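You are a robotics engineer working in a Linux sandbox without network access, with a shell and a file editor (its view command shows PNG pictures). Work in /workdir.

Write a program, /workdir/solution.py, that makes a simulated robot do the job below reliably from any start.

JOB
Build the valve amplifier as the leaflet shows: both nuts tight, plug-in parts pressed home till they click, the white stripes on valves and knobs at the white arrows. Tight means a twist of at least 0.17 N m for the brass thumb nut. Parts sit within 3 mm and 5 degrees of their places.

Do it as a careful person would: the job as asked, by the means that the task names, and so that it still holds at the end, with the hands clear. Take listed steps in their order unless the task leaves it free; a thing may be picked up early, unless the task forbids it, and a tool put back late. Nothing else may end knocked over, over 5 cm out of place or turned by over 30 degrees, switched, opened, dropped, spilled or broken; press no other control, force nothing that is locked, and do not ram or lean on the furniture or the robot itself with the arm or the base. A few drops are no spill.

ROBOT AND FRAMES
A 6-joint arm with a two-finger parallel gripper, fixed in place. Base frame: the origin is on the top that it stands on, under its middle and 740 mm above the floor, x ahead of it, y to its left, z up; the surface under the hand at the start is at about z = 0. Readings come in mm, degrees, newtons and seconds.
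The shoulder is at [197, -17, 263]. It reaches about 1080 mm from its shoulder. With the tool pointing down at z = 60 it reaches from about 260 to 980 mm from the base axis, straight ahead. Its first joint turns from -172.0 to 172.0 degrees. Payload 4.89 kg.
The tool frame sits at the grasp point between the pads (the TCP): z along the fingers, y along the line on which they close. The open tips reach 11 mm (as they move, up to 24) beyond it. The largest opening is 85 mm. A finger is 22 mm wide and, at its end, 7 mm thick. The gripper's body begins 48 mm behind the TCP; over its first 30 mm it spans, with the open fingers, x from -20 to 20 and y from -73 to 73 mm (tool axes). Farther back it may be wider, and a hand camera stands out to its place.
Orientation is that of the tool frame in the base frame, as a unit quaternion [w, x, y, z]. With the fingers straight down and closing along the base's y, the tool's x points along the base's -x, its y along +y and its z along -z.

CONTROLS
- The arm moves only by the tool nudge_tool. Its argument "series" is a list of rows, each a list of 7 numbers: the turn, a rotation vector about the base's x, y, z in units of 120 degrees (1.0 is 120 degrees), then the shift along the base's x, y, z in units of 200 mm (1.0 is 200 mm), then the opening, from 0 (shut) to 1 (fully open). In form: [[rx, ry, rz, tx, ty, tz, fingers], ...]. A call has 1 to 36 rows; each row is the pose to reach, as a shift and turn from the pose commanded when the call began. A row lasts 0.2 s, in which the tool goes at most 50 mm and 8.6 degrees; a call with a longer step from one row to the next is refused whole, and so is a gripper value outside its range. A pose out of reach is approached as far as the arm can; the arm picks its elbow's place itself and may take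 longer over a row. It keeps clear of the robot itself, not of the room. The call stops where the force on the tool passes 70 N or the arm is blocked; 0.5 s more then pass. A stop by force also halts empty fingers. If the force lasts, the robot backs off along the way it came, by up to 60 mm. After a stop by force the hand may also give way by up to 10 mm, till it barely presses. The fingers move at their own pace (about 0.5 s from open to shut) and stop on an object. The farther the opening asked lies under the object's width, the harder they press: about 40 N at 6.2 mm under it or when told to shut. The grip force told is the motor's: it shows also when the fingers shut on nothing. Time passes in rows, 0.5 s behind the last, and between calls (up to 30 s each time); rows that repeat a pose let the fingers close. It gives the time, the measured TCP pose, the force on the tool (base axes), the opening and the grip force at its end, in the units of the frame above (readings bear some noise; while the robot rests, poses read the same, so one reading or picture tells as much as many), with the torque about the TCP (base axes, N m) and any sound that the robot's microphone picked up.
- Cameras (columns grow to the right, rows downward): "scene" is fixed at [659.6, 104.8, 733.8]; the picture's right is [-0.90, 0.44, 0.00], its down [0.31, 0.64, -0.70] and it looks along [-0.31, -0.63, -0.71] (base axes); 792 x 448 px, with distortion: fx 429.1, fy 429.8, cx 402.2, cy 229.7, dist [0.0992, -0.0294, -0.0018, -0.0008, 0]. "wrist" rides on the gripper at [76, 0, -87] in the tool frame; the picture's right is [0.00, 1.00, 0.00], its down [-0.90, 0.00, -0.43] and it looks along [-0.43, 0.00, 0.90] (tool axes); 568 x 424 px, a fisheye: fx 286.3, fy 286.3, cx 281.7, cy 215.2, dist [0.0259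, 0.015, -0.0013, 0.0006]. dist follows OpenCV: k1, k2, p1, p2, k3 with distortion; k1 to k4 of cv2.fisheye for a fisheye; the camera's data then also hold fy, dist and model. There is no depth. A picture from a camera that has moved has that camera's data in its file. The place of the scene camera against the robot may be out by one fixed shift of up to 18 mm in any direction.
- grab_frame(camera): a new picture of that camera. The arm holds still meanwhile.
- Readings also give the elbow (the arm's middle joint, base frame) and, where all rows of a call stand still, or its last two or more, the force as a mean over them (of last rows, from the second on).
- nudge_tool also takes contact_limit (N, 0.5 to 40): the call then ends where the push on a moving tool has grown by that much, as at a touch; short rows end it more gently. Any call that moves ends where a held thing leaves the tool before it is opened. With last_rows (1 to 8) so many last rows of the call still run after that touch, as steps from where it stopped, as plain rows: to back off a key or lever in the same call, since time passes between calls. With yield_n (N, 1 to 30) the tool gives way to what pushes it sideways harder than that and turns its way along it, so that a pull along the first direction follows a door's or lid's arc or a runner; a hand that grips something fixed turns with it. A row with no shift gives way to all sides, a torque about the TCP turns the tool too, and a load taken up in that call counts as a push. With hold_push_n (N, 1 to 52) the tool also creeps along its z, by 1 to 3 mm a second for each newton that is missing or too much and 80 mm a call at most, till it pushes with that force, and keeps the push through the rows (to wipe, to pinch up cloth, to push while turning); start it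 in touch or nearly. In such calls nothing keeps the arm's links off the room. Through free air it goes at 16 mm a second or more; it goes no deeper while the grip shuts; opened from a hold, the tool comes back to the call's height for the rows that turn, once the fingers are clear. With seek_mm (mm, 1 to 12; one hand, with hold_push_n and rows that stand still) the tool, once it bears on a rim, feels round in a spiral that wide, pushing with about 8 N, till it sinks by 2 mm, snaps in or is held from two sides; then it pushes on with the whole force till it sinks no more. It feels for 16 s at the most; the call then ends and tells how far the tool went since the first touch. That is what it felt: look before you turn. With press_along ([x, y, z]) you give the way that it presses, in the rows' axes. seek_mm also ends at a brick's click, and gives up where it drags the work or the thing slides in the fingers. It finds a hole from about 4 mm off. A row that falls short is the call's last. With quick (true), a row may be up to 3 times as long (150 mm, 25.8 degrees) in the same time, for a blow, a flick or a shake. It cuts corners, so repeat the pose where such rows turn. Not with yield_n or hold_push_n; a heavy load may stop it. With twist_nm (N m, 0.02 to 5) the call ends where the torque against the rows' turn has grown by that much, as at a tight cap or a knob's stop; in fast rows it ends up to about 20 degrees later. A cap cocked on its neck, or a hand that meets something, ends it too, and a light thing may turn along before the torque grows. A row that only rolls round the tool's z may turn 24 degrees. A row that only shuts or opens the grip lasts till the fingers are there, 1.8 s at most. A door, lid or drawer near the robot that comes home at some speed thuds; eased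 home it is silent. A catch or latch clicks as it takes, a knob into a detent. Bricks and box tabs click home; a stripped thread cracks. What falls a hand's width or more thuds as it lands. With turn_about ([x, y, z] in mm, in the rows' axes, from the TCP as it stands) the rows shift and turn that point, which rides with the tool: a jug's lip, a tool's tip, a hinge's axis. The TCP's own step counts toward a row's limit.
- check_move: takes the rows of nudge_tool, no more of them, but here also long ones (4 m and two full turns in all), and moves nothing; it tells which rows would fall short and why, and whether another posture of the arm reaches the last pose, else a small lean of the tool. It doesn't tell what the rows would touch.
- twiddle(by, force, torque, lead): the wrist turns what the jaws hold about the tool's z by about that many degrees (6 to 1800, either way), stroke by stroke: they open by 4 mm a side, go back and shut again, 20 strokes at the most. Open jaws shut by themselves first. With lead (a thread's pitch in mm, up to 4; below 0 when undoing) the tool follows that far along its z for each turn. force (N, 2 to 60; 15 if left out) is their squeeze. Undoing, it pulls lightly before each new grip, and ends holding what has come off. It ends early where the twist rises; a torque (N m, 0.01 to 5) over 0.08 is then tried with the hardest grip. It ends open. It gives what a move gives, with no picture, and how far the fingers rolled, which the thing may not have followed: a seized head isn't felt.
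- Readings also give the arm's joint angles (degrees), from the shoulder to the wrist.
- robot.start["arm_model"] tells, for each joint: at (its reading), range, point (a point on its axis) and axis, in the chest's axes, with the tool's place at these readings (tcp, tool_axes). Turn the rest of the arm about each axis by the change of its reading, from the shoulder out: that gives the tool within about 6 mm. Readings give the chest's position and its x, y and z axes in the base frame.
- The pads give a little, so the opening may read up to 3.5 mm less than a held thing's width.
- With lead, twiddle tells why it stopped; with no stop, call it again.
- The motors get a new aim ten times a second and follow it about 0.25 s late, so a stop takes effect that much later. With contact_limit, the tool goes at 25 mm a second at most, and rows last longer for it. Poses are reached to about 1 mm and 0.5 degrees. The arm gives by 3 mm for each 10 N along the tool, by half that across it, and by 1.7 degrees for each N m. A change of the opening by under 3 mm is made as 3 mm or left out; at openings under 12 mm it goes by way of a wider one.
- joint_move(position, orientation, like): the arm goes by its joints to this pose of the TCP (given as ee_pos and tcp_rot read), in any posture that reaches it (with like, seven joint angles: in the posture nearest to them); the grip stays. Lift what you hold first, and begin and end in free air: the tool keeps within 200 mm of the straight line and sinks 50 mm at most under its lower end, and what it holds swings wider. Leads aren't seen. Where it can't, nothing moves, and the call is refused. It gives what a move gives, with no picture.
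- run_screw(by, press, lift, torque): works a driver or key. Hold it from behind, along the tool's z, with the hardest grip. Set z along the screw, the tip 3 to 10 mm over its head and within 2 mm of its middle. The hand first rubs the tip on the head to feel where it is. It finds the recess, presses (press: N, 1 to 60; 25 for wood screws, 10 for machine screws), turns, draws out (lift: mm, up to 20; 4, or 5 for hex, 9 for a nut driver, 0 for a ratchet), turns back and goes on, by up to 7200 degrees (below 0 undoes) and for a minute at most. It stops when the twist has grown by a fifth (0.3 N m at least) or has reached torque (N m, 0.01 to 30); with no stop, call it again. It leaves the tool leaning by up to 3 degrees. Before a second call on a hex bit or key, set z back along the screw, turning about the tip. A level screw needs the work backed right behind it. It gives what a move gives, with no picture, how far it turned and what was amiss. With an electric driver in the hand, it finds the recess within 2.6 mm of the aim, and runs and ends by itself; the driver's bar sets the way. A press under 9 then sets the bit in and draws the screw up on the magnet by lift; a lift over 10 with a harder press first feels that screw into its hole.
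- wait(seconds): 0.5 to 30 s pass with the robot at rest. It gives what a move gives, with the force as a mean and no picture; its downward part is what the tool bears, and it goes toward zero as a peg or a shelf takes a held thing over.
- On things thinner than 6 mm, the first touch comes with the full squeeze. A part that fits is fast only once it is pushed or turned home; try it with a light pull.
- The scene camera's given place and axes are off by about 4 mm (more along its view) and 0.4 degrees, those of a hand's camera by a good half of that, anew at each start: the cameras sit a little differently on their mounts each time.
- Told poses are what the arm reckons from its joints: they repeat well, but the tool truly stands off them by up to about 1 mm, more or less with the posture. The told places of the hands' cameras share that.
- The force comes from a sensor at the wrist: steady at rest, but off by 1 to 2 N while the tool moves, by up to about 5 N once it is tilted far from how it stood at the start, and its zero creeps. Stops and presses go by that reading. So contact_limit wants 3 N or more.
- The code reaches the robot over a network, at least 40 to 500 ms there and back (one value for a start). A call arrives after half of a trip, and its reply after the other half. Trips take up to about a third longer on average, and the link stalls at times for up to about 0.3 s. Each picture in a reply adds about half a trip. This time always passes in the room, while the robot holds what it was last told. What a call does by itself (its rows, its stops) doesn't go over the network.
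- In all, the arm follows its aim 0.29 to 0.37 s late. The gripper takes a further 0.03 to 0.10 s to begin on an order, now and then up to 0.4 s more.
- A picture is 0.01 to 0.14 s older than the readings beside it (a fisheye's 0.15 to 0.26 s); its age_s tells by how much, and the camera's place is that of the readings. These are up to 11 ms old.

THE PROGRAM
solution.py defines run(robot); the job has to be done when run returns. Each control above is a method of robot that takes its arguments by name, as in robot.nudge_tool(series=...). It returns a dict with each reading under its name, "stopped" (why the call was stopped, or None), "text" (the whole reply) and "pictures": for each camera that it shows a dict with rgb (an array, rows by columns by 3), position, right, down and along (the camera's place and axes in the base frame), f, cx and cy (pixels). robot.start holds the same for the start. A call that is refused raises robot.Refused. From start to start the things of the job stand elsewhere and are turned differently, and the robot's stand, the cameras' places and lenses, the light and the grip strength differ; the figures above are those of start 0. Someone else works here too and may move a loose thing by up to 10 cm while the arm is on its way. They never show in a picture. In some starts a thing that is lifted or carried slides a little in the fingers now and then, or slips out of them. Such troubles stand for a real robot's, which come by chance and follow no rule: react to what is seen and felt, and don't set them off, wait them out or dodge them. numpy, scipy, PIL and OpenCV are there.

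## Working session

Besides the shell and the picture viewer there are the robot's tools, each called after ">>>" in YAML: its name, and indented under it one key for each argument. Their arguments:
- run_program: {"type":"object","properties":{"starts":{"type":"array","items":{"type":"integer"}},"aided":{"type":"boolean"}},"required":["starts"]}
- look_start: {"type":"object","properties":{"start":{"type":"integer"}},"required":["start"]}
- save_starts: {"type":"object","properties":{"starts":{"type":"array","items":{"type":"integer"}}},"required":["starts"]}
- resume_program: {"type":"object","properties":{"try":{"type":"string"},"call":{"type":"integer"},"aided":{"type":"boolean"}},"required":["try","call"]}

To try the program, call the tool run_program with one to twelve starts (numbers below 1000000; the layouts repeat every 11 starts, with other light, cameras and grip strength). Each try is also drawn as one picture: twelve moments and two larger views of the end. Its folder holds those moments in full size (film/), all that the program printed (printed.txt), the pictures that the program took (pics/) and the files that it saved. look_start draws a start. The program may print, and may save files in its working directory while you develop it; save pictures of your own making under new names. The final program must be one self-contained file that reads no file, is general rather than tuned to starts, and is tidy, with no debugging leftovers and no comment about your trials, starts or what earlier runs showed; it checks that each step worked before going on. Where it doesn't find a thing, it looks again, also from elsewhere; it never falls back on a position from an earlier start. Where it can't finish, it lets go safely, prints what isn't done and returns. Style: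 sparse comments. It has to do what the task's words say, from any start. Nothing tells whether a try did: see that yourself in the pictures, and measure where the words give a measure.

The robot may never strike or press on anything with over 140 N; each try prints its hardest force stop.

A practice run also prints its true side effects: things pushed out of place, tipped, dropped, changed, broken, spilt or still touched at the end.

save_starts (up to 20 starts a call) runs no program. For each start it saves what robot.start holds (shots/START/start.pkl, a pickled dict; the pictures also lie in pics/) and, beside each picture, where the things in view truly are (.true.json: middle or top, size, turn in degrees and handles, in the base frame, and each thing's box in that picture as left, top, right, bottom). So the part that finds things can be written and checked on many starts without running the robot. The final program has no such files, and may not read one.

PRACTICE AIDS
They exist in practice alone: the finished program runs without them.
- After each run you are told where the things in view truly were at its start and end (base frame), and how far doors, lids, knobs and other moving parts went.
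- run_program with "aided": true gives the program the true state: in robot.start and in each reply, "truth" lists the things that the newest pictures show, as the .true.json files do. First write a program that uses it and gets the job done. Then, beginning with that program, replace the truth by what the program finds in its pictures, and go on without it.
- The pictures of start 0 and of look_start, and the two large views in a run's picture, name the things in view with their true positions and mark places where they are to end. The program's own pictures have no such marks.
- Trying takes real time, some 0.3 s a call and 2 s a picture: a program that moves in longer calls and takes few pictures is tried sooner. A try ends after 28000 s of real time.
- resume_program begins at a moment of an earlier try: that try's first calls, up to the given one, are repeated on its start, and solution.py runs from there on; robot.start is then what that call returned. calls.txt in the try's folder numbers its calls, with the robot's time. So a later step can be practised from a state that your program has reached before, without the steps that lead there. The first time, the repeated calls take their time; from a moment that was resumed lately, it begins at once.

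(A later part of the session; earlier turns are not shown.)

```bash
cd /workdir; cat src/m_job.py
```

```text
# ---------------------------------------------------------------- the job

PROBES = [np.zeros(3), *1.3 * heading(np.arange(0, 360, 60.0)), *2.6 * heading(np.arange(30, 390, 40.0))]
NUT_TORQUE, NUT_LEAD = 0.23, 1.0
HARDEST_PUSH, STRIPE_PLAY, SWEEPS = 38, 3.2, 3


class Builder:
    def __init__(self, robot):
        self.robot, self.arm, self.bench = robot, Arm(robot), None
        self.held, self.grasp, self.chassis_in_doubt, self.sweeps = None, None, False, 0

    # ------------------------------------------------------------ looking

    def obstacles(self):
        return self.bench.obstacles() + [below(TALLEST)]

    def survey(self, chassis, count, obstacles, earlier=()):
        poses, views = survey_poses(chassis, count, obstacles, earlier), []
        self.arm.asked = 85
        while poses:
            nearest = np.argmin([norm((joints(pose) - joints(self.arm.pose)) * [2, 1, 1, 1, 1, 1]) for pose in poses])
            with suppress(Setback):
                self.arm.travel(poses.pop(nearest), obstacles)
            views.append(self.arm.look())
        return views

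    def look_at(self, target, slant, distance, earlier=(), without=None, side=None):
        self.arm.asked = 85
        for _ in range(3):
            pose = viewpoint(self.arm, self.bench.obstacles(without), target, slant, distance, earlier, side)
            with suppress(Setback):
                self.arm.travel(pose, self.obstacles())
                break
            log('look failed', pose.p, self.arm.stopped)  #dbg
            self.arm.failed.append(pose)
        return self.arm.look()

    def sight(self, view, without=None):
        sight = Sight(view, self.bench)
        sight.claim([part for part in self.bench.parts + self.bench.fitted if part is not without])
        return sight

    def get_bearings(self):
        """Finds the chassis, the things round it and the parts."""
        arm, views = self.arm, [View(self.robot.start['pictures']['scene'])]
        arm.line(Frame([*arm.pose.p[:2], max(345, arm.pose.p[2])], arm.pose.R))
        guess = spot_chassis(views + [arm.look()])
        for attempt in range(3):
            guess = guess or Frame(arm.pose.p * [1, 1, 0])
            aisle = Box(Frame(SHOULDER, turn(Z, bearing(guess.p - SHOULDER))), (-260, -300, -3000), (norm(guess.p - SHOULDER), 300, 3000))
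            views = self.survey(guess, 14, [below(275), Walls(aisle, Drum(guess, 500, -3000, 3000))], views if attempt else ())
            chassis = find_chassis(views, guess, calibrate=True)
            if chassis and norm(chassis.p - guess.p) < 120:
                break
            guess = chassis or spot_chassis(views)
        if chassis is None:
            raise Setback('no chassis in sight')
        self.bench = Bench(chassis, views)
        log('table', self.bench.table.local(SHOULDER), self.bench.table.local(chassis.p), self.bench.foam and self.bench.foam.p, bool(self.bench.leaflet), self.bench.tone)  #dbg
        self.take_stock(views, BY_PLAINNESS)
        self.measure_chassis(views)

    def take_stock(self, views, kinds):
        """Finds these kinds in the views; while some are missing it looks closely at the foam, then wider over the table."""
        bench = self.bench
        for stage in range(4):
            if stage > 1:
                views = views + self.survey(bench.chassis, 7, bench.obstacles() + [below(200)], views)
            if stage != 1:
                take_stock(bench, [Sight(view, bench) for view in views], kinds)
            elif bench.foam and any(kind.nest and bench.lacks(kind) for kind in kinds):
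                self.hunt([kind for kind in kinds if kind.nest], bench.foam.p)
            log('stock', stage, len(bench.parts), *[show(part) for part in bench.parts])  #dbg
            if not any(map(bench.lacks, kinds)):
                break

    def measure_chassis(self, overview=()):
        bench, views = self.bench, []
        for slant, distance in ((18, 165), (18, 165), (18, 165), (18, 165), (40, 190), (40, 190))[:6 if overview else 3]:
            views.append(self.look_at(bench.chassis.world([0, -5, 70]), slant, distance, views))
        chassis, share = fit_chassis(bench.chassis, [*views, *overview], (4, 2, 1.5), bool(overview), bench.covers())
        log('chassis', chassis.p, bearing(chassis.R[:, 0]), share, View.mount)  #dbg
        if (share or 0) < SOME_RIMS:
            chassis = find_chassis(self.survey(bench.chassis, 8, bench.obstacles() + [below(220)]), bench.chassis, fitted=bench.fitted)
            if chassis is None:
                raise Setback('the chassis is not where it was')
        bench.move_chassis(chassis)
        self.chassis_in_doubt = (share or 0) < SOME_RIMS

    def hunt(self, kinds, near):
        """Looks for missing parts round a place."""
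        bench, views = self.bench, []
        for _ in range(3):
            views.append(self.look_at(near * [1, 1, 0], 28, 310, views))
        take_stock(bench, [Sight(view, bench) for view in views], kinds, near, 210)
        log('hunt', near, *[show(part) for part in bench.parts if part.kind in kinds])  #dbg

    def study(self, part):
        """The part as it shows from close by, or None where it isn't there."""
        views, sights, seen = [], [], part
        for count in range(1, 7):
            slant = 46 if seen.kind.domed and seen.kind.stripe and seen.upright else 27
            views.append(self.look_at(seen.middle, slant, 190, views, without=part))
            sights.append(self.sight(views[-1], part))
            if count == 1:
                continue
            seen = reconsider(seen, self.bench, sights)
            plain = [rating(seen, [sight]) > LIKELY - 0.3 for sight in sights]
            log('study', show(seen), [round(float(rating(seen, [sight])), 1) for sight in sights])  #dbg
            sights = [sight for sight, good in zip(sights, plain) if good]
            if count - len(sights) > 1:
                return None
            if plain[-1] and len(sights) >= (2 if seen.upright else 3):
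                if not (seen.kind.stripe and seen.upright):
                    break
                seen.stripe = find_stripe(seen, [sight.view for sight in sights])
                log('stripe', None if seen.stripe is None else bearing(seen.stripe))  #dbg
                if seen.stripe is not None:
                    break
        return seen

    def sweep(self, kind):
        """Searches the whole table for a part; the second time it charts everything anew."""
        self.sweeps += 1
        views = self.survey(self.bench.chassis, 14, self.bench.obstacles() + [below(200)])
        if self.sweeps == 2:
            self.bench.chart(views)
        self.take_stock(views, BY_PLAINNESS if self.sweeps == 2 else [kind])

    def locate(self, kind):
        bench = self.bench
        for _ in range(12):
            if not bench.loose(kind):
                if self.sweeps == SWEEPS:
                    break
                self.sweep(kind)
                continue
            part = min(bench.loose(kind), key=lambda part: norm(part.middle - self.arm.pose.p) + 500 * (not part.upright) + 900 * part.attempts)
            seen = self.study(part) if part.attempts < 5 else None
            bench.parts.remove(part)
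            if seen is None:
                bench.ghosts.append(part)
                self.hunt([kind], part.middle)
                continue
            seen.attempts = part.attempts + 1
            bench.parts.append(seen)
            if seen.kind is kind:
                return seen
        raise Setback(f'no {kind.name} in sight')

    # ------------------------------------------------------------ handling

    def plan(self, part, seat, staged):
        """A grasp that the arm can reach, if there is one, the place to bring the part to, and whether that is its seat."""
        arm, bench = self.arm, self.bench
        for _ in range(14):
            ready = part.upright and (part.stripe is not None or not part.kind.stripe)
            straight = plan_direct(arm, bench, part, seat) if ready else (np.inf, None, None)
            aside = plan_staging(arm, bench, part, ways_down(part)) if straight[0] > 5 + 10 * staged else (np.inf, None, None)
            direct = straight[0] < aside[0] + 4
            _, grasp, place = straight if direct else aside
            if grasp is None:
                break
            log('plan', direct, _, grasp.rows, grasp.gap, place.p, joints(part.frame @ grasp.tools), joints(place @ grasp.tools))  #dbg
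            if arm.reaches(approach(part.frame @ grasp.tools, grasp, bench.skyline(part.middle)), self.obstacles()):
                return grasp, place, direct
            arm.failed += [part.frame @ grasp.tools] * 2
        return None, None, False

    def reach_for(self, part, grasp):
        arm = self.arm
        over, near, _ = approach(part.frame @ grasp.tools, grasp, self.bench.skyline(part.middle))
        arm.asked = grasp.opening
        arm.travel(over, self.obstacles())
        self.grasp = grasp
        arm.descend(near)

    def close_round(self, part):
        arm, grasp = self.arm, self.grasp
        _, near, tool = approach(part.frame @ grasp.tools, grasp, 0)
        arm.settle(near)
        if arm.feel(tool, 6, 5) > 2.5:
            arm.failed.append(tool)
            raise Setback('the fingers met something')
        arm.settle(tool)
        arm.grip(grasp.width - 3 if part.kind is RING else 0)
        log('grip', arm.opening, arm.force, arm.pose.p - tool.p, DEV['gf'])  #dbg

    def take_hold(self, part):
        arm = self.arm
        self.close_round(part)
        if not self.grips():
            arm.failed.append(arm.pose)
            raise Setback(f'the grip on the {part.kind.name} is wrong')
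        held = part.moved(arm.pose.inverse())
        held = held.moved(Frame([0, 0, 0], swing(held.axis, unit(held.axis * [1, 0, 1]))))
        held.foot[1] = 0
        self.held, arm.load = held, load_balls(held)

    def confirm(self, part):
        """Sees from between the fingers that the part is still there, and corrects its place."""
        view, hull = self.arm.look(), part.hull()
        sight = self.sight(view, part)
        log('shown', sight.shows(hull, view.project(hull)).mean())  #dbg
        if sight.shows(hull, view.project(hull)).mean() < 0.25:
            return
        seen, _ = trace(part, [view], SLIDE / 2, (3, 1.5))
        log('near', show(seen), seen.foot - part.foot, rating(seen, [sight]), _)  #dbg
        if rating(seen, [sight]) < LIKELY - 0.8 * min(part.attempts, 3):
            raise Setback(f'the {part.kind.name} has been moved')
        to_eye = unit(view.eye.p - part.middle)
        shift, depthwise = seen.foot - part.foot, unit(to_eye * [1, 1, 0])
        part.foot += shift - depthwise * (shift @ depthwise) * np.interp(between(to_eye, Z), [35, 55], [0, 1])

    def pick(self, part, grasp):
        arm, bench = self.arm, self.bench
        self.reach_for(part, grasp)
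        self.confirm(part)
        self.take_hold(part)
        bench.parts.remove(part)
        bench.ghosts.clear()
        arm.line(arm.pose.shifted(20 * Z), 6, rest=0)
        self.check_hold()
        arm.line(lifted(arm.pose, bench.skyline(part.middle), arm.load), 25)
        self.check_hold()

    def draw_out(self, part):
        """Slides a part away from what it lies against, or rolls it under the fingertips."""
        arm = self.arm
        _, grasp, lump, shift = plan_drawing(arm, self.bench, part)
        if grasp is None:
            raise Setback(f'no way to take the {part.kind.name}')
        log('draw', _, grasp.rows, grasp.width, grasp.gap, shift)  #dbg
        self.reach_for(lump, grasp)
        self.close_round(lump)
        start = arm.pose
        if grasp.width == 0:
            arm.feel(start.shifted(-9 * Z), 3.5, 2)
            log('touch', arm.pose.p - start.p, arm.stopped)  #dbg
            arm.line(arm.pose.shifted(26 * unit(shift)), 2, rest=2, hold_push_n=5, press_along=[0, 0, -1])
            part.foot += 13 * unit(shift)
        elif arm.opening < 2:
            arm.failed.append(start)
            raise Setback(f'the fingers missed the {part.kind.name}')
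        else:
            arm.line(start.shifted(3 * Z), rest=0)
            arm.feel(start.shifted(3 * Z + shift), 10, 6)
            arm.feel(arm.pose.shifted(-(start.p[2] + 10) * Z), 3.5, 2)
            part.foot += arm.pose.p - start.p
        log('drawn', arm.pose.p - start.p, arm.opening)  #dbg
        self.let_go()

    def grips(self):
        return abs(self.arm.opening - self.grasp.width) < (1.8 if self.grasp.kind is RING else 3.2)

    def check_hold(self):
        if not self.grips():
            raise Setback(f'the {self.held.kind.name} slipped out')

    def tool_for(self, place):
        """The tool pose that puts the held part at that frame."""
        wanted = place @ self.grasp.tools
        R = swing(wanted.R @ self.held.axis, place.axis) @ wanted.R
        if self.held.stripe is not None and place.axis[2] > 0.99 and place.p[2] > 30:
            R = turn(Z, bearing(place.R[:, 0]) - bearing(R @ self.held.stripe)) @ R
        return Frame(place.p - R @ self.held.foot, R)

    def carry(self, place, gap):
        self.arm.travel(lifted(self.tool_for(place).shifted(gap * Z), self.bench.skyline(place.p), self.arm.load), self.obstacles())
        self.check_hold()

    def lower(self, place, gap):
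        """Brings the held part down to that gap above a place, and sees how it sits in the fingers."""
        arm, tool = self.arm, self.tool_for(place).shifted(gap * Z)
        arm.descend(tool)
        self.check_hold()
        view = arm.look()
        before = self.held  #dbg
        self.held = trace_held(self.held, view)
        log('hold', show(before.moved(view.tool)), 'change', view.tool.R @ (self.held.foot - before.foot), None if before.stripe is None else (round(bearing(view.tool.R @ before.stripe), 1), round(bearing(view.tool.R @ self.held.stripe), 1)))  #dbg
        return view

    def let_go(self):
        arm, grasp = self.arm, self.grasp
        arm.relax()
        self.held = arm.load = self.grasp = None
        arm.grip(grasp.opening)
        over, near, _ = approach(arm.pose, grasp, self.bench.skyline(arm.pose.p))
        arm.line(near, 12, rest=0)
        arm.line(over, 25)

    def set_down(self, place):
        self.carry(place, 18)
        self.lower(place, 18)
        self.arm.feel(self.tool_for(place).shifted(-10 * Z), 3.5, 2)
        log('set down', (self.arm.pose.p - self.tool_for(place).p)[2], self.arm.force)  #dbg
        self.check_hold()
        self.bench.parts.append(Part(self.held.kind, place.p, place.axis))
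        self.let_go()

    def sighted_chassis(self, view):
        """The chassis by what is known and by this view, which is believed where they differ plainly."""
        bench = self.bench
        seen, share = fit_chassis(bench.chassis, [view], (4, 2, 1.5), covers=bench.covers() + self.held.moved(view.tool).solids())
        off = norm(seen.world(SOCKETS) - bench.chassis.world(SOCKETS)).mean()
        log('local', view.tool.R.T @ (seen.p - bench.chassis.p), off, share)  #dbg
        if share is not None and share < SOME_RIMS - 0.05:
            self.chassis_in_doubt = True
            raise Setback('the chassis has been moved')
        if (share or 0) < PLAIN_RIMS:
            return bench.chassis
        if off > 1.2:
            self.chassis_in_doubt = True
            return seen
        return Frame((seen.p + bench.chassis.p) / 2, turn(Z, bearing(seen.R[:, 0] + bench.chassis.R[:, 0])))

    def left(self, seat):
        """How far the held part still is above its seat."""
        log('  at', self.arm.pose.p - self.tool_for(seat).p, self.arm.force, self.arm.heard, 'STOP' * bool(self.arm.stopped))  #dbg
        self.check_hold()
        return (self.arm.pose.p - self.tool_for(seat).p)[2]

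    def clicked(self):
        return self.arm.heard.rfind('snap') > self.arm.heard.rfind('pop')

    def insert(self, seat):
        arm, kind, spot = self.arm, self.held.kind, self.bench.chassis.inverse() @ seat
        gap = kind.mouth + 12
        self.carry(seat, gap)
        seat = self.sighted_chassis(arm.look()) @ spot
        seat = self.sighted_chassis(self.lower(seat, gap)) @ spot
        arm.heard = ''
        self.enter(seat)
        (self.tighten if kind is NUT else self.press_in_line if kind.stripe else self.press)(seat)
        log('IN', kind.name, (arm.pose.p - self.tool_for(seat).p)[2], arm.heard)  #dbg
        self.bench.fitted.append(Part(kind, self.bench.chassis.world(spot.p)))
        self.let_go()
        if kind.stripe and kind.domed:
            self.check_stripe(seat)

    def enter(self, seat):
        """Feels the held part into its hole or onto its post."""
        arm, kind, goal = self.arm, self.held.kind, self.tool_for(seat)
        for probe in PROBES:
            above = goal.shifted(probe + (kind.mouth + 4) * Z)
            arm.line(above, 6)
            arm.settle(above)
            arm.feel(goal.shifted(probe - 2 * Z), 4, 3)
            if kind is NUT:
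                return
            if self.left(seat) > 1.5:
                arm.feel(goal.shifted(probe - 4 * Z), 10, 2)
            if self.left(seat) < 0.62 * kind.mouth:
                return
            self.chassis_in_doubt = True
            arm.relax()
            arm.line(arm.pose.shifted(3 * Z), rest=0)
        raise Setback(f'the {kind.name} does not go in')

    def is_home(self, seat):
        return self.clicked() if self.held.kind.clicks else self.left(seat) < 2.5

    def press(self, seat):
        """Presses by short steps, no harder than it takes, and gives way to what pushes from the side."""
        arm = self.arm
        for _ in range(24):
            if self.is_home(seat) or self.left(seat) < -4 or arm.push[2] > HARDEST_PUSH:
                break
            arm.line(arm.pose.shifted(arm.push * [0.12, 0.12, 0] - 1.8 * Z), rest=2)
            log('  pressed', arm.push, arm.heard)  #dbg
        if not self.is_home(seat):
            self.chassis_in_doubt = True
            raise Setback(f'the {self.held.kind.name} does not go home')

    def press_in_line(self, seat, play=STRIPE_PLAY):
        """Turns the stripe to the arrow and presses. A valve that has clicked turns only once it is drawn up again."""
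        arm, kind = self.arm, self.held.kind
        for _ in range(5):
            arm.relax()
            view = arm.look()
            part = self.held.moved(view.tool)
            part.foot[2] = max(part.foot[2], seat.p[2])
            part.stripe = held_stripe(part, view)
            self.held, error = part.moved(view.tool.inverse()), wrap(bearing(seat.R[:, 0]) - bearing(part.stripe))
            log('  error', error, show(part), self.clicked())  #dbg
            if self.clicked() and abs(error) < (play if kind.domed else 0.75 * play):
                return
            if self.clicked() and kind.domed:
                arm.line(arm.pose.shifted(12 * Z), 2)
            if abs(error) > 1:
                arm.line(Frame(part.foot, turn(Z, error)) @ Frame(-part.foot) @ arm.pose, rest=2)
            self.press(seat)
        print(f'The stripe on a {kind.name} may be off its arrow.')

    def check_stripe(self, seat):
        """Looks at the valve just fitted from the side of its arrow, and seats it again if its stripe is off."""
        bench, arrow = self.bench, seat.R[:, 0]
        for _ in range(3):
            valve = Part(bench.fitted[-1].kind, seat.p)
            valve.stripe = find_stripe(valve, [self.look_at(seat.p + 22 * Z, 42, 175, without=bench.fitted[-1], side=arrow)])
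            log('front', None if valve.stripe is None else wrap(bearing(valve.stripe) - bearing(arrow)), bearing(arrow), show(valve), wrap(bearing((self.arm.pose @ CAMERA).p - seat.p) - bearing(arrow)))  #dbg
            if valve.stripe is None or between(valve.stripe, arrow) < STRIPE_PLAY:
                return
            grasp = plan_direct(self.arm, bench, valve, seat)[1]
            if grasp is None:
                break
            self.reach_for(valve, grasp)
            self.take_hold(valve)
            fitted = bench.fitted.pop()
            self.press_in_line(seat, 0.6 * STRIPE_PLAY)
            bench.fitted.append(fitted)
            self.let_go()
        print(f'The stripe on a {valve.kind.name} may be off its arrow.')

    def tighten(self, seat):
        arm, rolled = self.arm, 0
        if abs(self.left(seat) - NUT.mouth) > 4:
            raise Setback('the thumb nut does not meet its stud')
        for _ in range(5):
            rolled += arm.order('twiddle', by=1800, lead=NUT_LEAD, torque=NUT_TORQUE, force=15)['fingers rolled']
            log('twiddle', rolled, arm.pose.p, arm.opening, arm.stopped)  #dbg
            if arm.stopped or rolled > 9 * 360:
                break
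        if 'torque' not in (arm.stopped or '') or rolled < 3 * 360:
            arm.order('twiddle', by=-360 - min(rolled, 720), lead=-NUT_LEAD, force=40)
            arm.grip(0)
            raise Setback('the thumb nut does not run down its stud')

    def recover(self):
        """Gets the hand empty and clear after a setback."""
        arm, held = self.arm, self.held
        if held and self.grips():
            with suppress(Setback):
                arm.relax()
                if arm.feel(arm.pose.shifted(18 * Z), 12 if held.kind is NUT else 30) < 5:
                    arm.line(lifted(arm.pose, self.bench.skyline(arm.pose.p), arm.load), 12)
                    self.check_hold()
                    place = plan_aside(arm, self.bench, None, self.grasp, free_spots(self.bench, None))[1]
                    if place:
                        self.set_down(place)
        held, where = self.held, arm.pose.p
        if self.grasp:
            self.let_go()
        if held:
            self.hunt([held.kind], where)

    def fit(self, kind, spot):
        bench, staged, count, self.sweeps = self.bench, 0, len(self.bench.fitted), 0
        for _ in range(20):
            if self.sweeps == SWEEPS and not bench.loose(kind):
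                break
            try:
                if self.chassis_in_doubt:
                    self.measure_chassis()
                part = self.locate(kind)
                grasp, place, direct = self.plan(part, bench.chassis @ Frame(spot, turn(Z, -90.0)), staged)
                if grasp is None:
                    self.draw_out(part)
                    continue
                self.pick(part, grasp)
                (self.insert if direct else self.set_down)(place)
                staged += 1
            except Setback as setback:
                log('SETBACK', setback, '|', self.arm.stopped, self.arm.pose.p)  #dbg
                print(f'Trying again: {setback}.')
                with suppress(Setback):
                    self.recover()
            if len(bench.fitted) > count:
                view = self.arm.look()  #dbg
                seen, share = trace(bench.fitted[-1], [view], np.array([0.3, 0.3, 3, 0.1, 0.1, 0.1]), (4, 2))  #dbg
                stripe = find_stripe(bench.fitted[-1], [view]) if kind.stripe else None  #dbg
                log('after', show(seen), seen.foot - bench.fitted[-1].foot, share, None if stripe is None else wrap(bearing(stripe) - bearing(-bench.chassis.R[:, 1])), 'want y', bearing(bench.chassis.R[:, 0]) - 90)  #dbg
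                return
        raise Setback(f'the {kind.name} could not be fitted')

    def build(self):
        self.get_bearings()
        for kind in STEPS:
            for spot in kind.seats:
                self.fit(kind, spot)

    def stand_clear(self):
        arm = self.arm
        with suppress(Setback):
            if self.grasp:
                self.let_go()
            arm.asked = 85
            if self.bench:
                arm.travel(viewpoint(arm, self.bench.obstacles(), self.bench.chassis.world([0, 0, 70]), 25, 330), self.obstacles())

    def undone(self):
        fitted = [part.kind for part in self.bench.fitted] if self.bench else []
        return [kind.name for kind in STEPS for _ in kind.seats[fitted.count(kind):]]


def run(robot):
    builder = Builder(robot)
    try:
        builder.build()
    except Setback as setback:
        print(f'Stopped: {setback}. Not fitted: {", ".join(builder.undone())}.')
    builder.stand_clear()
```

```bash
cd /workdir; cat src/j_measure.py; cat src/f_kinds.py; cat dev/x_drop.py
```

```text
# ---------------------------------------------------------------- measuring a part

SLIDE, TUMBLE = np.array([5.0, 5, 0, 0, 0, 0]), np.array([5, 5, 3, 5, 5, 5])


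def trace(part, views, spreads, reaches, axes=np.eye(3)):
    """Fits a part to its edges; `spreads` tell how far it may shift along and tip about the axes. Also gives the share that fits."""
    kind, state = part.kind, np.zeros(6)
    pivot = part.foot + part.axis * min(kind.tips + 8, kind.length)

    def motion(state):
        R = Rotation.from_rotvec(axes @ (state * spreads)[3:], degrees=True).as_matrix()
        return Frame(pivot + axes @ (state * spreads)[:3] - R @ pivot, R)

    def misfit(state):
        by = motion(state)
        errors = np.concatenate([dot(view.project(by.world(p)) - pixels, normals) for view, p, pixels, normals in edges]) / scale
        return np.r_[np.sign(errors) * np.sqrt(np.log1p(errors ** 2)), 2 * state]

    for reach in reaches:
        by, edges, total, scale = motion(state), [], 1, 0.2 + 0.15 * reach
        now = part.moved(by)
        for view in views:
            frames, eyes, _ = facing(kind, now.foot[None], now.axis[None], view.eye.p)
            points, tangents, shown = [column[0] for column in kind.outline(eyes, 48)]
            shown = shown & ~kind.hidden(points, eyes[0])
            points = frames[0].world(points[shown])
            pixels, normals, found = find_edges(view, points, tangents[shown] @ frames.R[0].T, reach)
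            total += sample(view.free, pixels).sum()
            edges.append((view, by.local(points[found]), pixels[found], normals[found]))
        fit = least_squares(misfit, state, max_nfev=15)
        state = fit.x
    return part.moved(motion(state)), (np.abs(fit.fun[:-6]) < 1).sum() / total


def stripe_in(part, view):
    """How plainly this view shows the white stripe, and its direction."""
    frame, angles = part.frame, np.arange(0, 360, 1.0)
    ring, white, ridges = heading(angles) @ frame.R.T, np.log(view.smooth().min(-1) + 15), []
    for radius, height in part.kind.stripe:
        points = np.array([frame.p + height * frame.axis + radius * (turn(frame.axis, k * 200 / radius) @ ring.T).T for k in (0, -1, 1)])
        levels = sample(white, view.project(points))
        ridges.append((levels[0] - levels[1:].max(0)) * (levels.min(0) > 0))
    sight = unit(view.eye.p - frame.p - 20 * frame.axis)
    if part.kind.domed:
        plain = np.clip((ring @ unit(sight - frame.axis * (sight @ frame.axis)) - 0.3) / 0.5, 0, 1) * (between(sight, frame.axis) > 24)
    else:
        plain = sight @ frame.axis > 0.15
    strength = np.min(ridges, 0) * plain
    level = np.mean(ridges, 0) * (np.abs(wrap(angles - strength.argmax())) < 14)
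    way = unit(np.maximum(level - 0.3 * level.max(), 0) @ ring)
    return strength.max(), way if part.kind.domed else stripe_run(part, view, way)


def stripe_run(part, view, way):
    """The direction of a stripe on a flat top, by a line through its middle."""
    radii, offsets = np.arange(3, 12.1, 0.5), np.arange(-3, 3.01, 0.1)
    for _ in range(2):
        across = np.cross(part.axis, way)
        points = part.foot + part.kind.length * part.axis + radii[:, None, None] * way + offsets[:, None] * across
        levels = sample(view.smooth().min(-1), view.project(points))
        weights = np.maximum(levels - (levels.max(1) + np.percentile(levels, 25, 1))[:, None] / 2, 0)
        way = unit(way + across * np.polyfit(radii, weights @ offsets / (weights.sum(1) + 1e-6), 1)[0])
    return way


def find_stripe(part, views, play=SLIDE / 3):
    """The direction of the white stripe, or None; in each view it is taken from the middle that this view shows."""
    seen = [stripe_in(trace(part, [view], play, (3, 2, 1.5))[0], view) for view in views]
    strength, best = max(seen, key=lambda entry: entry[0])
    return unit(sum(weight ** 2 * way for weight, way in seen if weight > 0.15 and between(way, best) < 10)) if strength > 0.22 else None


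def held_stripe(part, view):
    """The stripe of a part in the hand, by what is known and by this view, which is believed where they differ plainly."""
    seen = find_stripe(part, [view], SLIDE / (10 if part.kind.domed else 3))
    log('   stripe seen', None if seen is None else wrap(bearing(seen) - bearing(part.stripe)))  #dbg
    if seen is None or between(seen, part.stripe) > 35:
        return part.stripe
    return seen if between(seen, part.stripe) > 3.5 * part.kind.domed else unit(part.stripe + seen)


def face_evidence(part, views):
    """From -1 to 1: whether a knob's top shows the stripe, and whether a nut's top or a plate's underside is plain."""
    side = -1 if part.kind is PLATE else 1
    views = [view for view in views if side * unit(view.eye.p - part.middle) @ part.axis > 0.25]
    if not views or part.kind not in (KNOB, NUT, PLATE):
        return 0.0
    if part.kind is KNOB:
        return np.clip(max(stripe_in(part, view)[0] for view in views) / 0.15 - 1, -1, 1)
    radii, height = (np.arange(5.5, 9.6), NUT.length) if part.kind is NUT else (np.arange(5.5, 16, 2), 0)
    face = part.frame.world(height * Z + radii[:, None, None] * heading(np.arange(0, 360, 12.0)))
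    levels = [np.log(sample(view.smooth(), view.project(face)).mean(-1) + 25) for view in views]
    busy = max(np.percentile(np.abs(np.diff(level, axis=0)), 90) for level in levels)
    log('   busy', busy)  #dbg
    return np.clip(2 - busy / 0.03, -1, 1)


def reconsider(part, bench, sights):
    """The pose that close views show, among all those that a part at about this place may have."""
    part = tell_apart(refine([part], bench, sights, 2.5, not part.level)[0], sights)
    kind, views = part.kind, [sight.view for sight in sights]
    found = search(kind, bench, sights, part.middle, 25, True) + refine([part], bench, sights, 1.5, True)
    level = sorted([rival for rival in [part, *found] if rival.level], key=oddness)[:1]
    tilted = sorted([rival for rival in found if abs(rival.axis[2]) < 0.985], key=oddness)[:1]
    rivals = level + tilted
    if kind not in TWO_WAY:
        rivals += [refine([rival.reversed()], bench, sights, 2, not rival.level)[0] for rival in rivals if not (kind.domed and rival.level)]

    def judged(rival):
        rival, share = trace(rival, views, SLIDE if rival.level else TUMBLE, (3, 1.5))
        rival.score, floating = rating(rival, sights), unsupported(kind, rival.foot[None], rival.axis[None], bench)[0]
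        doubt = 0.2 * max(floating - 2, 0) * (not rival.level) - face_evidence(rival, views)
        log('   rival', rival.axis, rival.score, share, doubt, oddness(rival) - 4 * share + doubt)  #dbg
        return oddness(rival) - 4 * share + doubt, rival

    part = min(map(judged, rivals), key=lambda entry: entry[0])[1] if rivals else part
    return part.reversed() if kind in TWO_WAY and part.axis[2] < 0 else part


def trace_held(held, view):
    """The held part in the tool frame as the view shows it: slid down, or else a little off to the side, and perhaps turned."""
    part, across = held.moved(view.tool), view.tool.R[:, 1]
    axes = np.stack([np.cross(across, Z), across, Z], -1)
    fits = [trace(part.moved(Frame(-drop * Z)), [view], np.array([0.01, 1, 3, 0.1, 1, 0.01]), (4, 2, 1.5), axes) for drop in (0, 3, 6, 9)]
    slid, _ = max(fits, key=lambda fit: fit[1] + 0.08 * (fit is fits[0]))
    if (part.middle - slid.middle)[2] > 1.6:
        part.foot += (slid.middle - part.middle) * Z
    else:
        part.foot += (trace(part, [view], np.array([1, 1, 0.01, 0.01, 0.01, 0.01]), (3, 1.5), axes)[0].middle - part.middle) / 2
    if part.stripe is not None:
        part.stripe = held_stripe(part, view)
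    return part.moved(view.tool.inverse())


# ---------------------------------------------------------------- the parts

class Kind:
    """A round part, measured from its foot up.

    drums: (radius, low, high, colour), the last one perhaps domed. rims, stripe: circles (radius, height) that show as
    edges, and that the white stripe crosses. seats: places of the foot on the chassis. mouth: how far above its seat it
    first meets the chassis. tips: height of the fingertips on it. nest: height of the foot in the foam.
    """

    def __init__(self, name, drums, rims, seats, mouth, tips, face=(), domed=False, stripe=(), nest=None, clicks=False):
        self.name, self.drums, self.face, self.domed, self.stripe, self.nest = name, drums, face, domed, stripe, nest
        self.rims, self.seats, self.mouth, self.tips, self.clicks = np.array(rims, float), np.array(seats, float), mouth, tips, clicks
        self.radius = max(drum[0] for drum in drums)
        self.length = drums[-1][2] + domed * drums[-1][0]
        self.width = 2 * max(r for r, _, high, _ in drums if high > tips)
        rims = [(r, z) for r, low, high, _ in drums for z in (low, high)] + [(0, self.length)]
        self.corners = np.array([(side * r, z) for r, z in rims for side in (-1, 1)])
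        self.balance = np.average([(low + high) / 2 for _, low, high, _ in drums], weights=[r * r * (high - low) for r, low, high, _ in drums])
        self.tipping = np.degrees(np.arctan2(drums[0][0], self.balance))
        self.skin = self.shown = None

    def within(self, points, margin):
        r, z = np.hypot(points[..., 0], points[..., 1]), points[..., 2]
        inside = np.any([(r < radius - margin) & (z > low + margin) & (z < high - margin) for radius, low, high, _ in self.drums], 0)
        radius, _, high, _ = self.drums[-1]
        return inside | self.domed & (np.hypot(r, z - high) < radius - margin)

    def hidden(self, points, eye):
        return self.within(points + unit(eye - points) * np.arange(1.0, 80, 1.5)[:, None, None], 0.25).any(0)

    def prepare(self):
        """For views from every 6 degrees off the axis: points spread over what shows, their colours, and which edges show."""
        self.skin, self.shown = [], []
        steps = np.linspace(-1, 1, 61)
        for angle in np.radians(np.arange(0.5, 181, 6)):
            sight, across = np.array([np.sin(angle), 0, np.cos(angle)]), np.array([np.cos(angle), 0, -np.sin(angle)])
            a, b = grid(steps * (self.radius * abs(sight[2]) + self.length / 2 * abs(sight[0])), steps[::2] * self.radius)
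            depth = np.arange(1, -1, -0.01)[:, None, None] * np.hypot(self.length / 2, self.radius)
            path = self.length / 2 * Z + a[:, None] * across + b[:, None] * Y + depth * sight
            inside = self.within(path, 0)
            points = path[inside.argmax(0), np.arange(len(a))][inside.any(0)]
            colours = np.full(len(points), self.drums[-1][3])
            for _, low, high, colour in self.drums:
                colours[(points[:, 2] >= low) & (points[:, 2] <= high)] = colour
            for radius, colour in self.face:
                on_face = (points[:, 2] > self.length - 0.8) | (points[:, 2] < 0.8) & (colour != STEEL)
                colours[on_face & (norm(points[:, :2]) < radius)] = colour
            keep = np.nonzero(colours != OPEN)[0]
            keep = keep[(np.arange(96) * 0.618034 % 1 * len(keep)).astype(int)]
            self.skin.append((points[keep], colours[keep]))
            eye = self.length / 2 * Z + 220 * sight
            points, _, real = self.outline(eye[None])
            self.shown.append(real[0] & ~self.hidden(points[0], eye))
        self.skin, self.shown = [np.array(column) for column in zip(*self.skin)], np.array(self.shown)

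    def outline(self, eyes, count=24):
        """Edge points and their tangents in the part's frame, for eyes in its x-z plane."""
        ring = heading((np.arange(count) + 0.5) * 360 / count)
        points = [np.broadcast_to(r * ring + z * Z, (len(eyes), count, 3)) for r, z in self.rims]
        tangents = [np.broadcast_to(np.cross(Z, ring), (len(eyes), count, 3))] * len(points)
        for radius, low, high, colour in self.drums:
            if high - low > 10 and colour != OPEN:
                heights = np.arange(low + 2, high - 1, 96 / count)[:, None] * Z
                angle = np.degrees(np.arccos(np.minimum(radius / np.maximum(eyes[:, :1], 1e-3), 1)))
                points += [radius * heading(side * angle) + heights for side in (1, -1)]
                tangents += [np.broadcast_to(Z, points[-1].shape)] * 2
        real = [np.broadcast_to(eyes[:, :1] > 2 * self.radius if t.ndim and t[0, 0, 2] else True, t.shape[:2]) for t in tangents]
        if self.domed:
            radius, _, high, _ = self.drums[-1]
            sight = unit(eyes - high * Z)[:, None]
            spokes = ring[:, :1] * np.cross(Y, sight) + ring[:, 1:2] * Y
            points.append(high * Z + radius * (spokes + sight * radius / norm(eyes - high * Z)[:, None, None]))
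            tangents.append(np.cross(sight, spokes))
            real.append(spokes[..., 2] > -0.2)
        return [np.concatenate(column, 1) for column in (points, tangents, real)]


OPEN, TABLE, SHADE, FOAM, BLACK, GLASS, STEEL, ORANGE, BAND, BRASS, RED, BLUE, GREEN, RUST, WHITE = range(-1, 14)

TRANSFORMER = Kind('ring transformer', [(28, 0, 7.5, ORANGE), (28, 7.5, 20.4, BAND), (28, 20.4, 28, ORANGE)],
                   [(28, 28), (28, 20.4), (28, 7.5), (28, 0)], [(105, 50, 58), (-105, 50, 58)], 45, 6, face=[(9, OPEN)])
PLATE = Kind('clamp plate', [(22.2, 0, 1.6, STEEL), (10.6, 1.6, 11, STEEL)], [(22.2, 1.5), (11, 11), (3.1, 11), (3.1, 0)],
             [(105, 50, 86), (-105, 50, 86)], 17, 3.4, face=[(3, BLACK)])
NUT = Kind('thumb nut', [(6.8, 0, 3.8, BRASS), (12.5, 3.8, 14, BRASS)], [(12.6, 14), (12.3, 3.8), (2.9, 14), (2.9, 0)],
           [(105, 50, 97), (-105, 50, 97)], 6, 4, face=[(3, OPEN)])
FUSE = Kind('fuse carrier', [(3.5, 0, 14.5, STEEL), (7.9, 14.5, 27.8, GREEN)], [(7.9, 27.8), (7.7, 14.5), (3.5, 0)],
            [(0, 64, 59.5)], 14.5, 16.5, nest=4, clicks=True)
CAPACITOR = Kind('capacitor', [(12.4, 0, 45, BLUE)], [(12.4, 45.2), (10.3, 45.2), (12.1, 0.3)], [(43, 58, 58), (-43, 58, 58)], 12, 21,
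                 face=[(10.3, STEEL)], clicks=True)
RECTIFIER = Kind('rectifier', [(9, 0, 14, OPEN), (16, 14, 32, RUST), (14.4, 32, 90, GLASS)], [(15.9, 14.3), (16, 32)],
                 [(0, 0, 59)], 14, 62, domed=True, stripe=[(16.6, 18), (16.6, 22), (16.6, 26)], nest=6, clicks=True)
POWER = Kind('power valve', [(9, 0, 14, OPEN), (16, 14, 32, BLACK), (14.3, 32, 78, GLASS)], [(15.9, 14.3), (16, 32)],
             [(72, -10, 59), (-72, -10, 59)], 14, 54, domed=True, stripe=RECTIFIER.stripe, nest=6, clicks=True)
DRIVER = Kind('driver valve', [(5, 0, 7, OPEN), (10.4, 7, 46.6, GLASS)], [(10.4, 7.5)], [(40, -62, 60), (-40, -62, 60)], 7, 27,
              domed=True, nest=13, clicks=True)
RING = Kind('damper ring', [(15.5, 0, 12, RED)], [(15.5, 12), (11.1, 12), (15.4, 0.2), (11.1, 0)],
            [(40, -62, 67), (-40, -62, 67)], 50, 2, face=[(11, OPEN)])
KNOB = Kind('knob', [(13.9, 0, 18, BLACK)], [(13.9, 17.8), (13.9, 0), (3.2, 0)], [(115, -60, 61), (-115, -60, 61)], 13, 4.5,
            stripe=[(7, 18), (9.5, 18), (12, 18)], clicks=True)
TWO_WAY = (TRANSFORMER, RING)
STEPS = [TRANSFORMER, PLATE, NUT, FUSE, CAPACITOR, RECTIFIER, POWER, DRIVER, RING, KNOB]


def facing(kind, feet, axes, eye):
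    """Frames of parts with their x toward the eye, the eye in them, and the index of that view."""
    height = dot(eye - feet, axes)
    side = eye - feet - height[:, None] * axes + 1e-3
    u = unit(side)
    index = np.round(np.degrees(np.arctan2(norm(side), height - kind.length / 2)) / 6).astype(int)
    return Frame(feet, np.stack([u, np.cross(axes, u), axes], -1)), np.c_[norm(side), 0 * height, height], index



class Done(Exception): pass
def only(b, part):
    twins = [p for p in b.bench.parts if p.kind is part.kind and p is not part]
    for p in twins: b.bench.parts.remove(p); b.bench.fitted.append(p)
    return len(b.bench.fitted)
def trial(b, kind, mess):
    log('=== TRIAL', kind.name, mess.__name__); n0 = DEV['calls']; DEV['sb'] = 0
    real_plan = b.plan
    def plan(part, seat, staged):
        out = real_plan(part, seat, staged)
        if out[2]: raise Done
        return out
    try:
        part = b.locate(kind); only(b, part)
        try: mess(b, part)
        except Setback as e:
            log('mess:', e)
            with suppress(Setback): b.recover()
        b.plan = plan
        b.fit(kind, kind.seats[0])
    except Done: log('=== OK', kind.name, DEV['calls'] - n0)
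    except Setback as e: log('=== FAILED', kind.name, e, [(t['name'], t['centre'], t['tilt']) for t in DEV['truth'] if kind.name[:5] in t['name']])
    b.__dict__.pop('plan', None)
    b.bench.parts += b.bench.fitted; b.bench.fitted = []
def drop(b, part):
    grasp, place, direct = b.plan(part, b.bench.chassis @ Frame(part.kind.seats[0], turn(Z, -90.0)), 0)
    if grasp is None: raise Setback('no grasp')
    b.pick(part, grasp)
    b.arm.asked = grasp.width + 5; b.arm.line(b.arm.pose.shifted(np.array([3., 3, 20])), 10, rest=2)
    raise Setback('dropped')
def wall(b, part):
    bench, arm, ch = b.bench, b.arm, b.bench.chassis
    if part.upright:
        cost, grasp, place = plan_staging(arm, bench, part, [(p, 90, 0) for p in (42, -42, 32, -32, 52, -52)])
        b.pick(part, grasp); b.set_down(place); part = b.locate(part.kind)
    grasps = loose_grasps(part, 14.3, 7, [(92, 90, 0), (-92, 90, 0), (82, 90, 0), (-82, 90, 0)])
    take = grasps.cost + effort(arm, part.frame @ grasps.tools, grasps, around(bench.obstacles(part), part.middle), 128)
    grasp = grasps[take.argmin()]; options = []
    for p, n in [((x, 93, 0), Y) for x in (-90, 0, 90)] + [((x, -98, 0), -Y) for x in (-90, 0, 90)] + [((158, 0, 0), X), ((-157, 0, 0), -X)]:
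        p, n = ch.world(p), ch.R @ n
        for s in (90, -90):
            place = Frame(p + 42 * n, turn(Z, bearing(n) + s - bearing(part.axis))) @ Frame(-part.middle * [1, 1, 0]) @ part.frame
            room = min(t.distance((p + 80 * n + 15 * Z)[None])[0] for t in bench.obstacles(part))
            options.append((effort(arm, (place @ grasp.tools)[None], grasp, around(bench.obstacles(part), p), 128)[0] + max(70 - room, 0) + max(140 - bench.inland(p), 0), place, p, n))
    _, place, p, n = min(options, key=lambda o: o[0]); log('wall', _, p, n)
    b.pick(part, grasp); b.set_down(place)
    arm.asked = 0
    tool = min([Frame(p + 75 * n + 31 * Z, downward(bearing(n) + s)) for s in (0, 180, 90, -90)], key=lambda t: -min(clearance(t[None], 0, [])[1, 0], 20) + abs(joints(t)[5]) / 100)
    arm.travel(tool.shifted(140 * Z), b.obstacles()); arm.descend(tool)
    arm.feel(tool.shifted(-45 * n), 4, 1.5); log('pushed', (arm.pose.p - p) @ n)
    arm.line(arm.pose.shifted(5 * n)); arm.line(arm.pose.shifted(150 * Z), 25)
    bench.parts[-1].foot -= 26 * n
def _run(robot):
    b = Builder(robot); b.get_bearings()
    seed = int(abs(b.bench.chassis.p[0]) // 7 + abs(b.bench.chassis.p[1]) // 7)
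    order = [RECTIFIER, FUSE, POWER, CAPACITOR, DRIVER, NUT, KNOB, PLATE, RING, TRANSFORMER]
    order = order[seed % 10:] + order[:seed % 10]
    if seed % 3 == 0: trial(b, POWER, wall)
    for kind in order:
        if DEV['calls'] < 560: trial(b, kind, drop)
    b.stand_clear()
```

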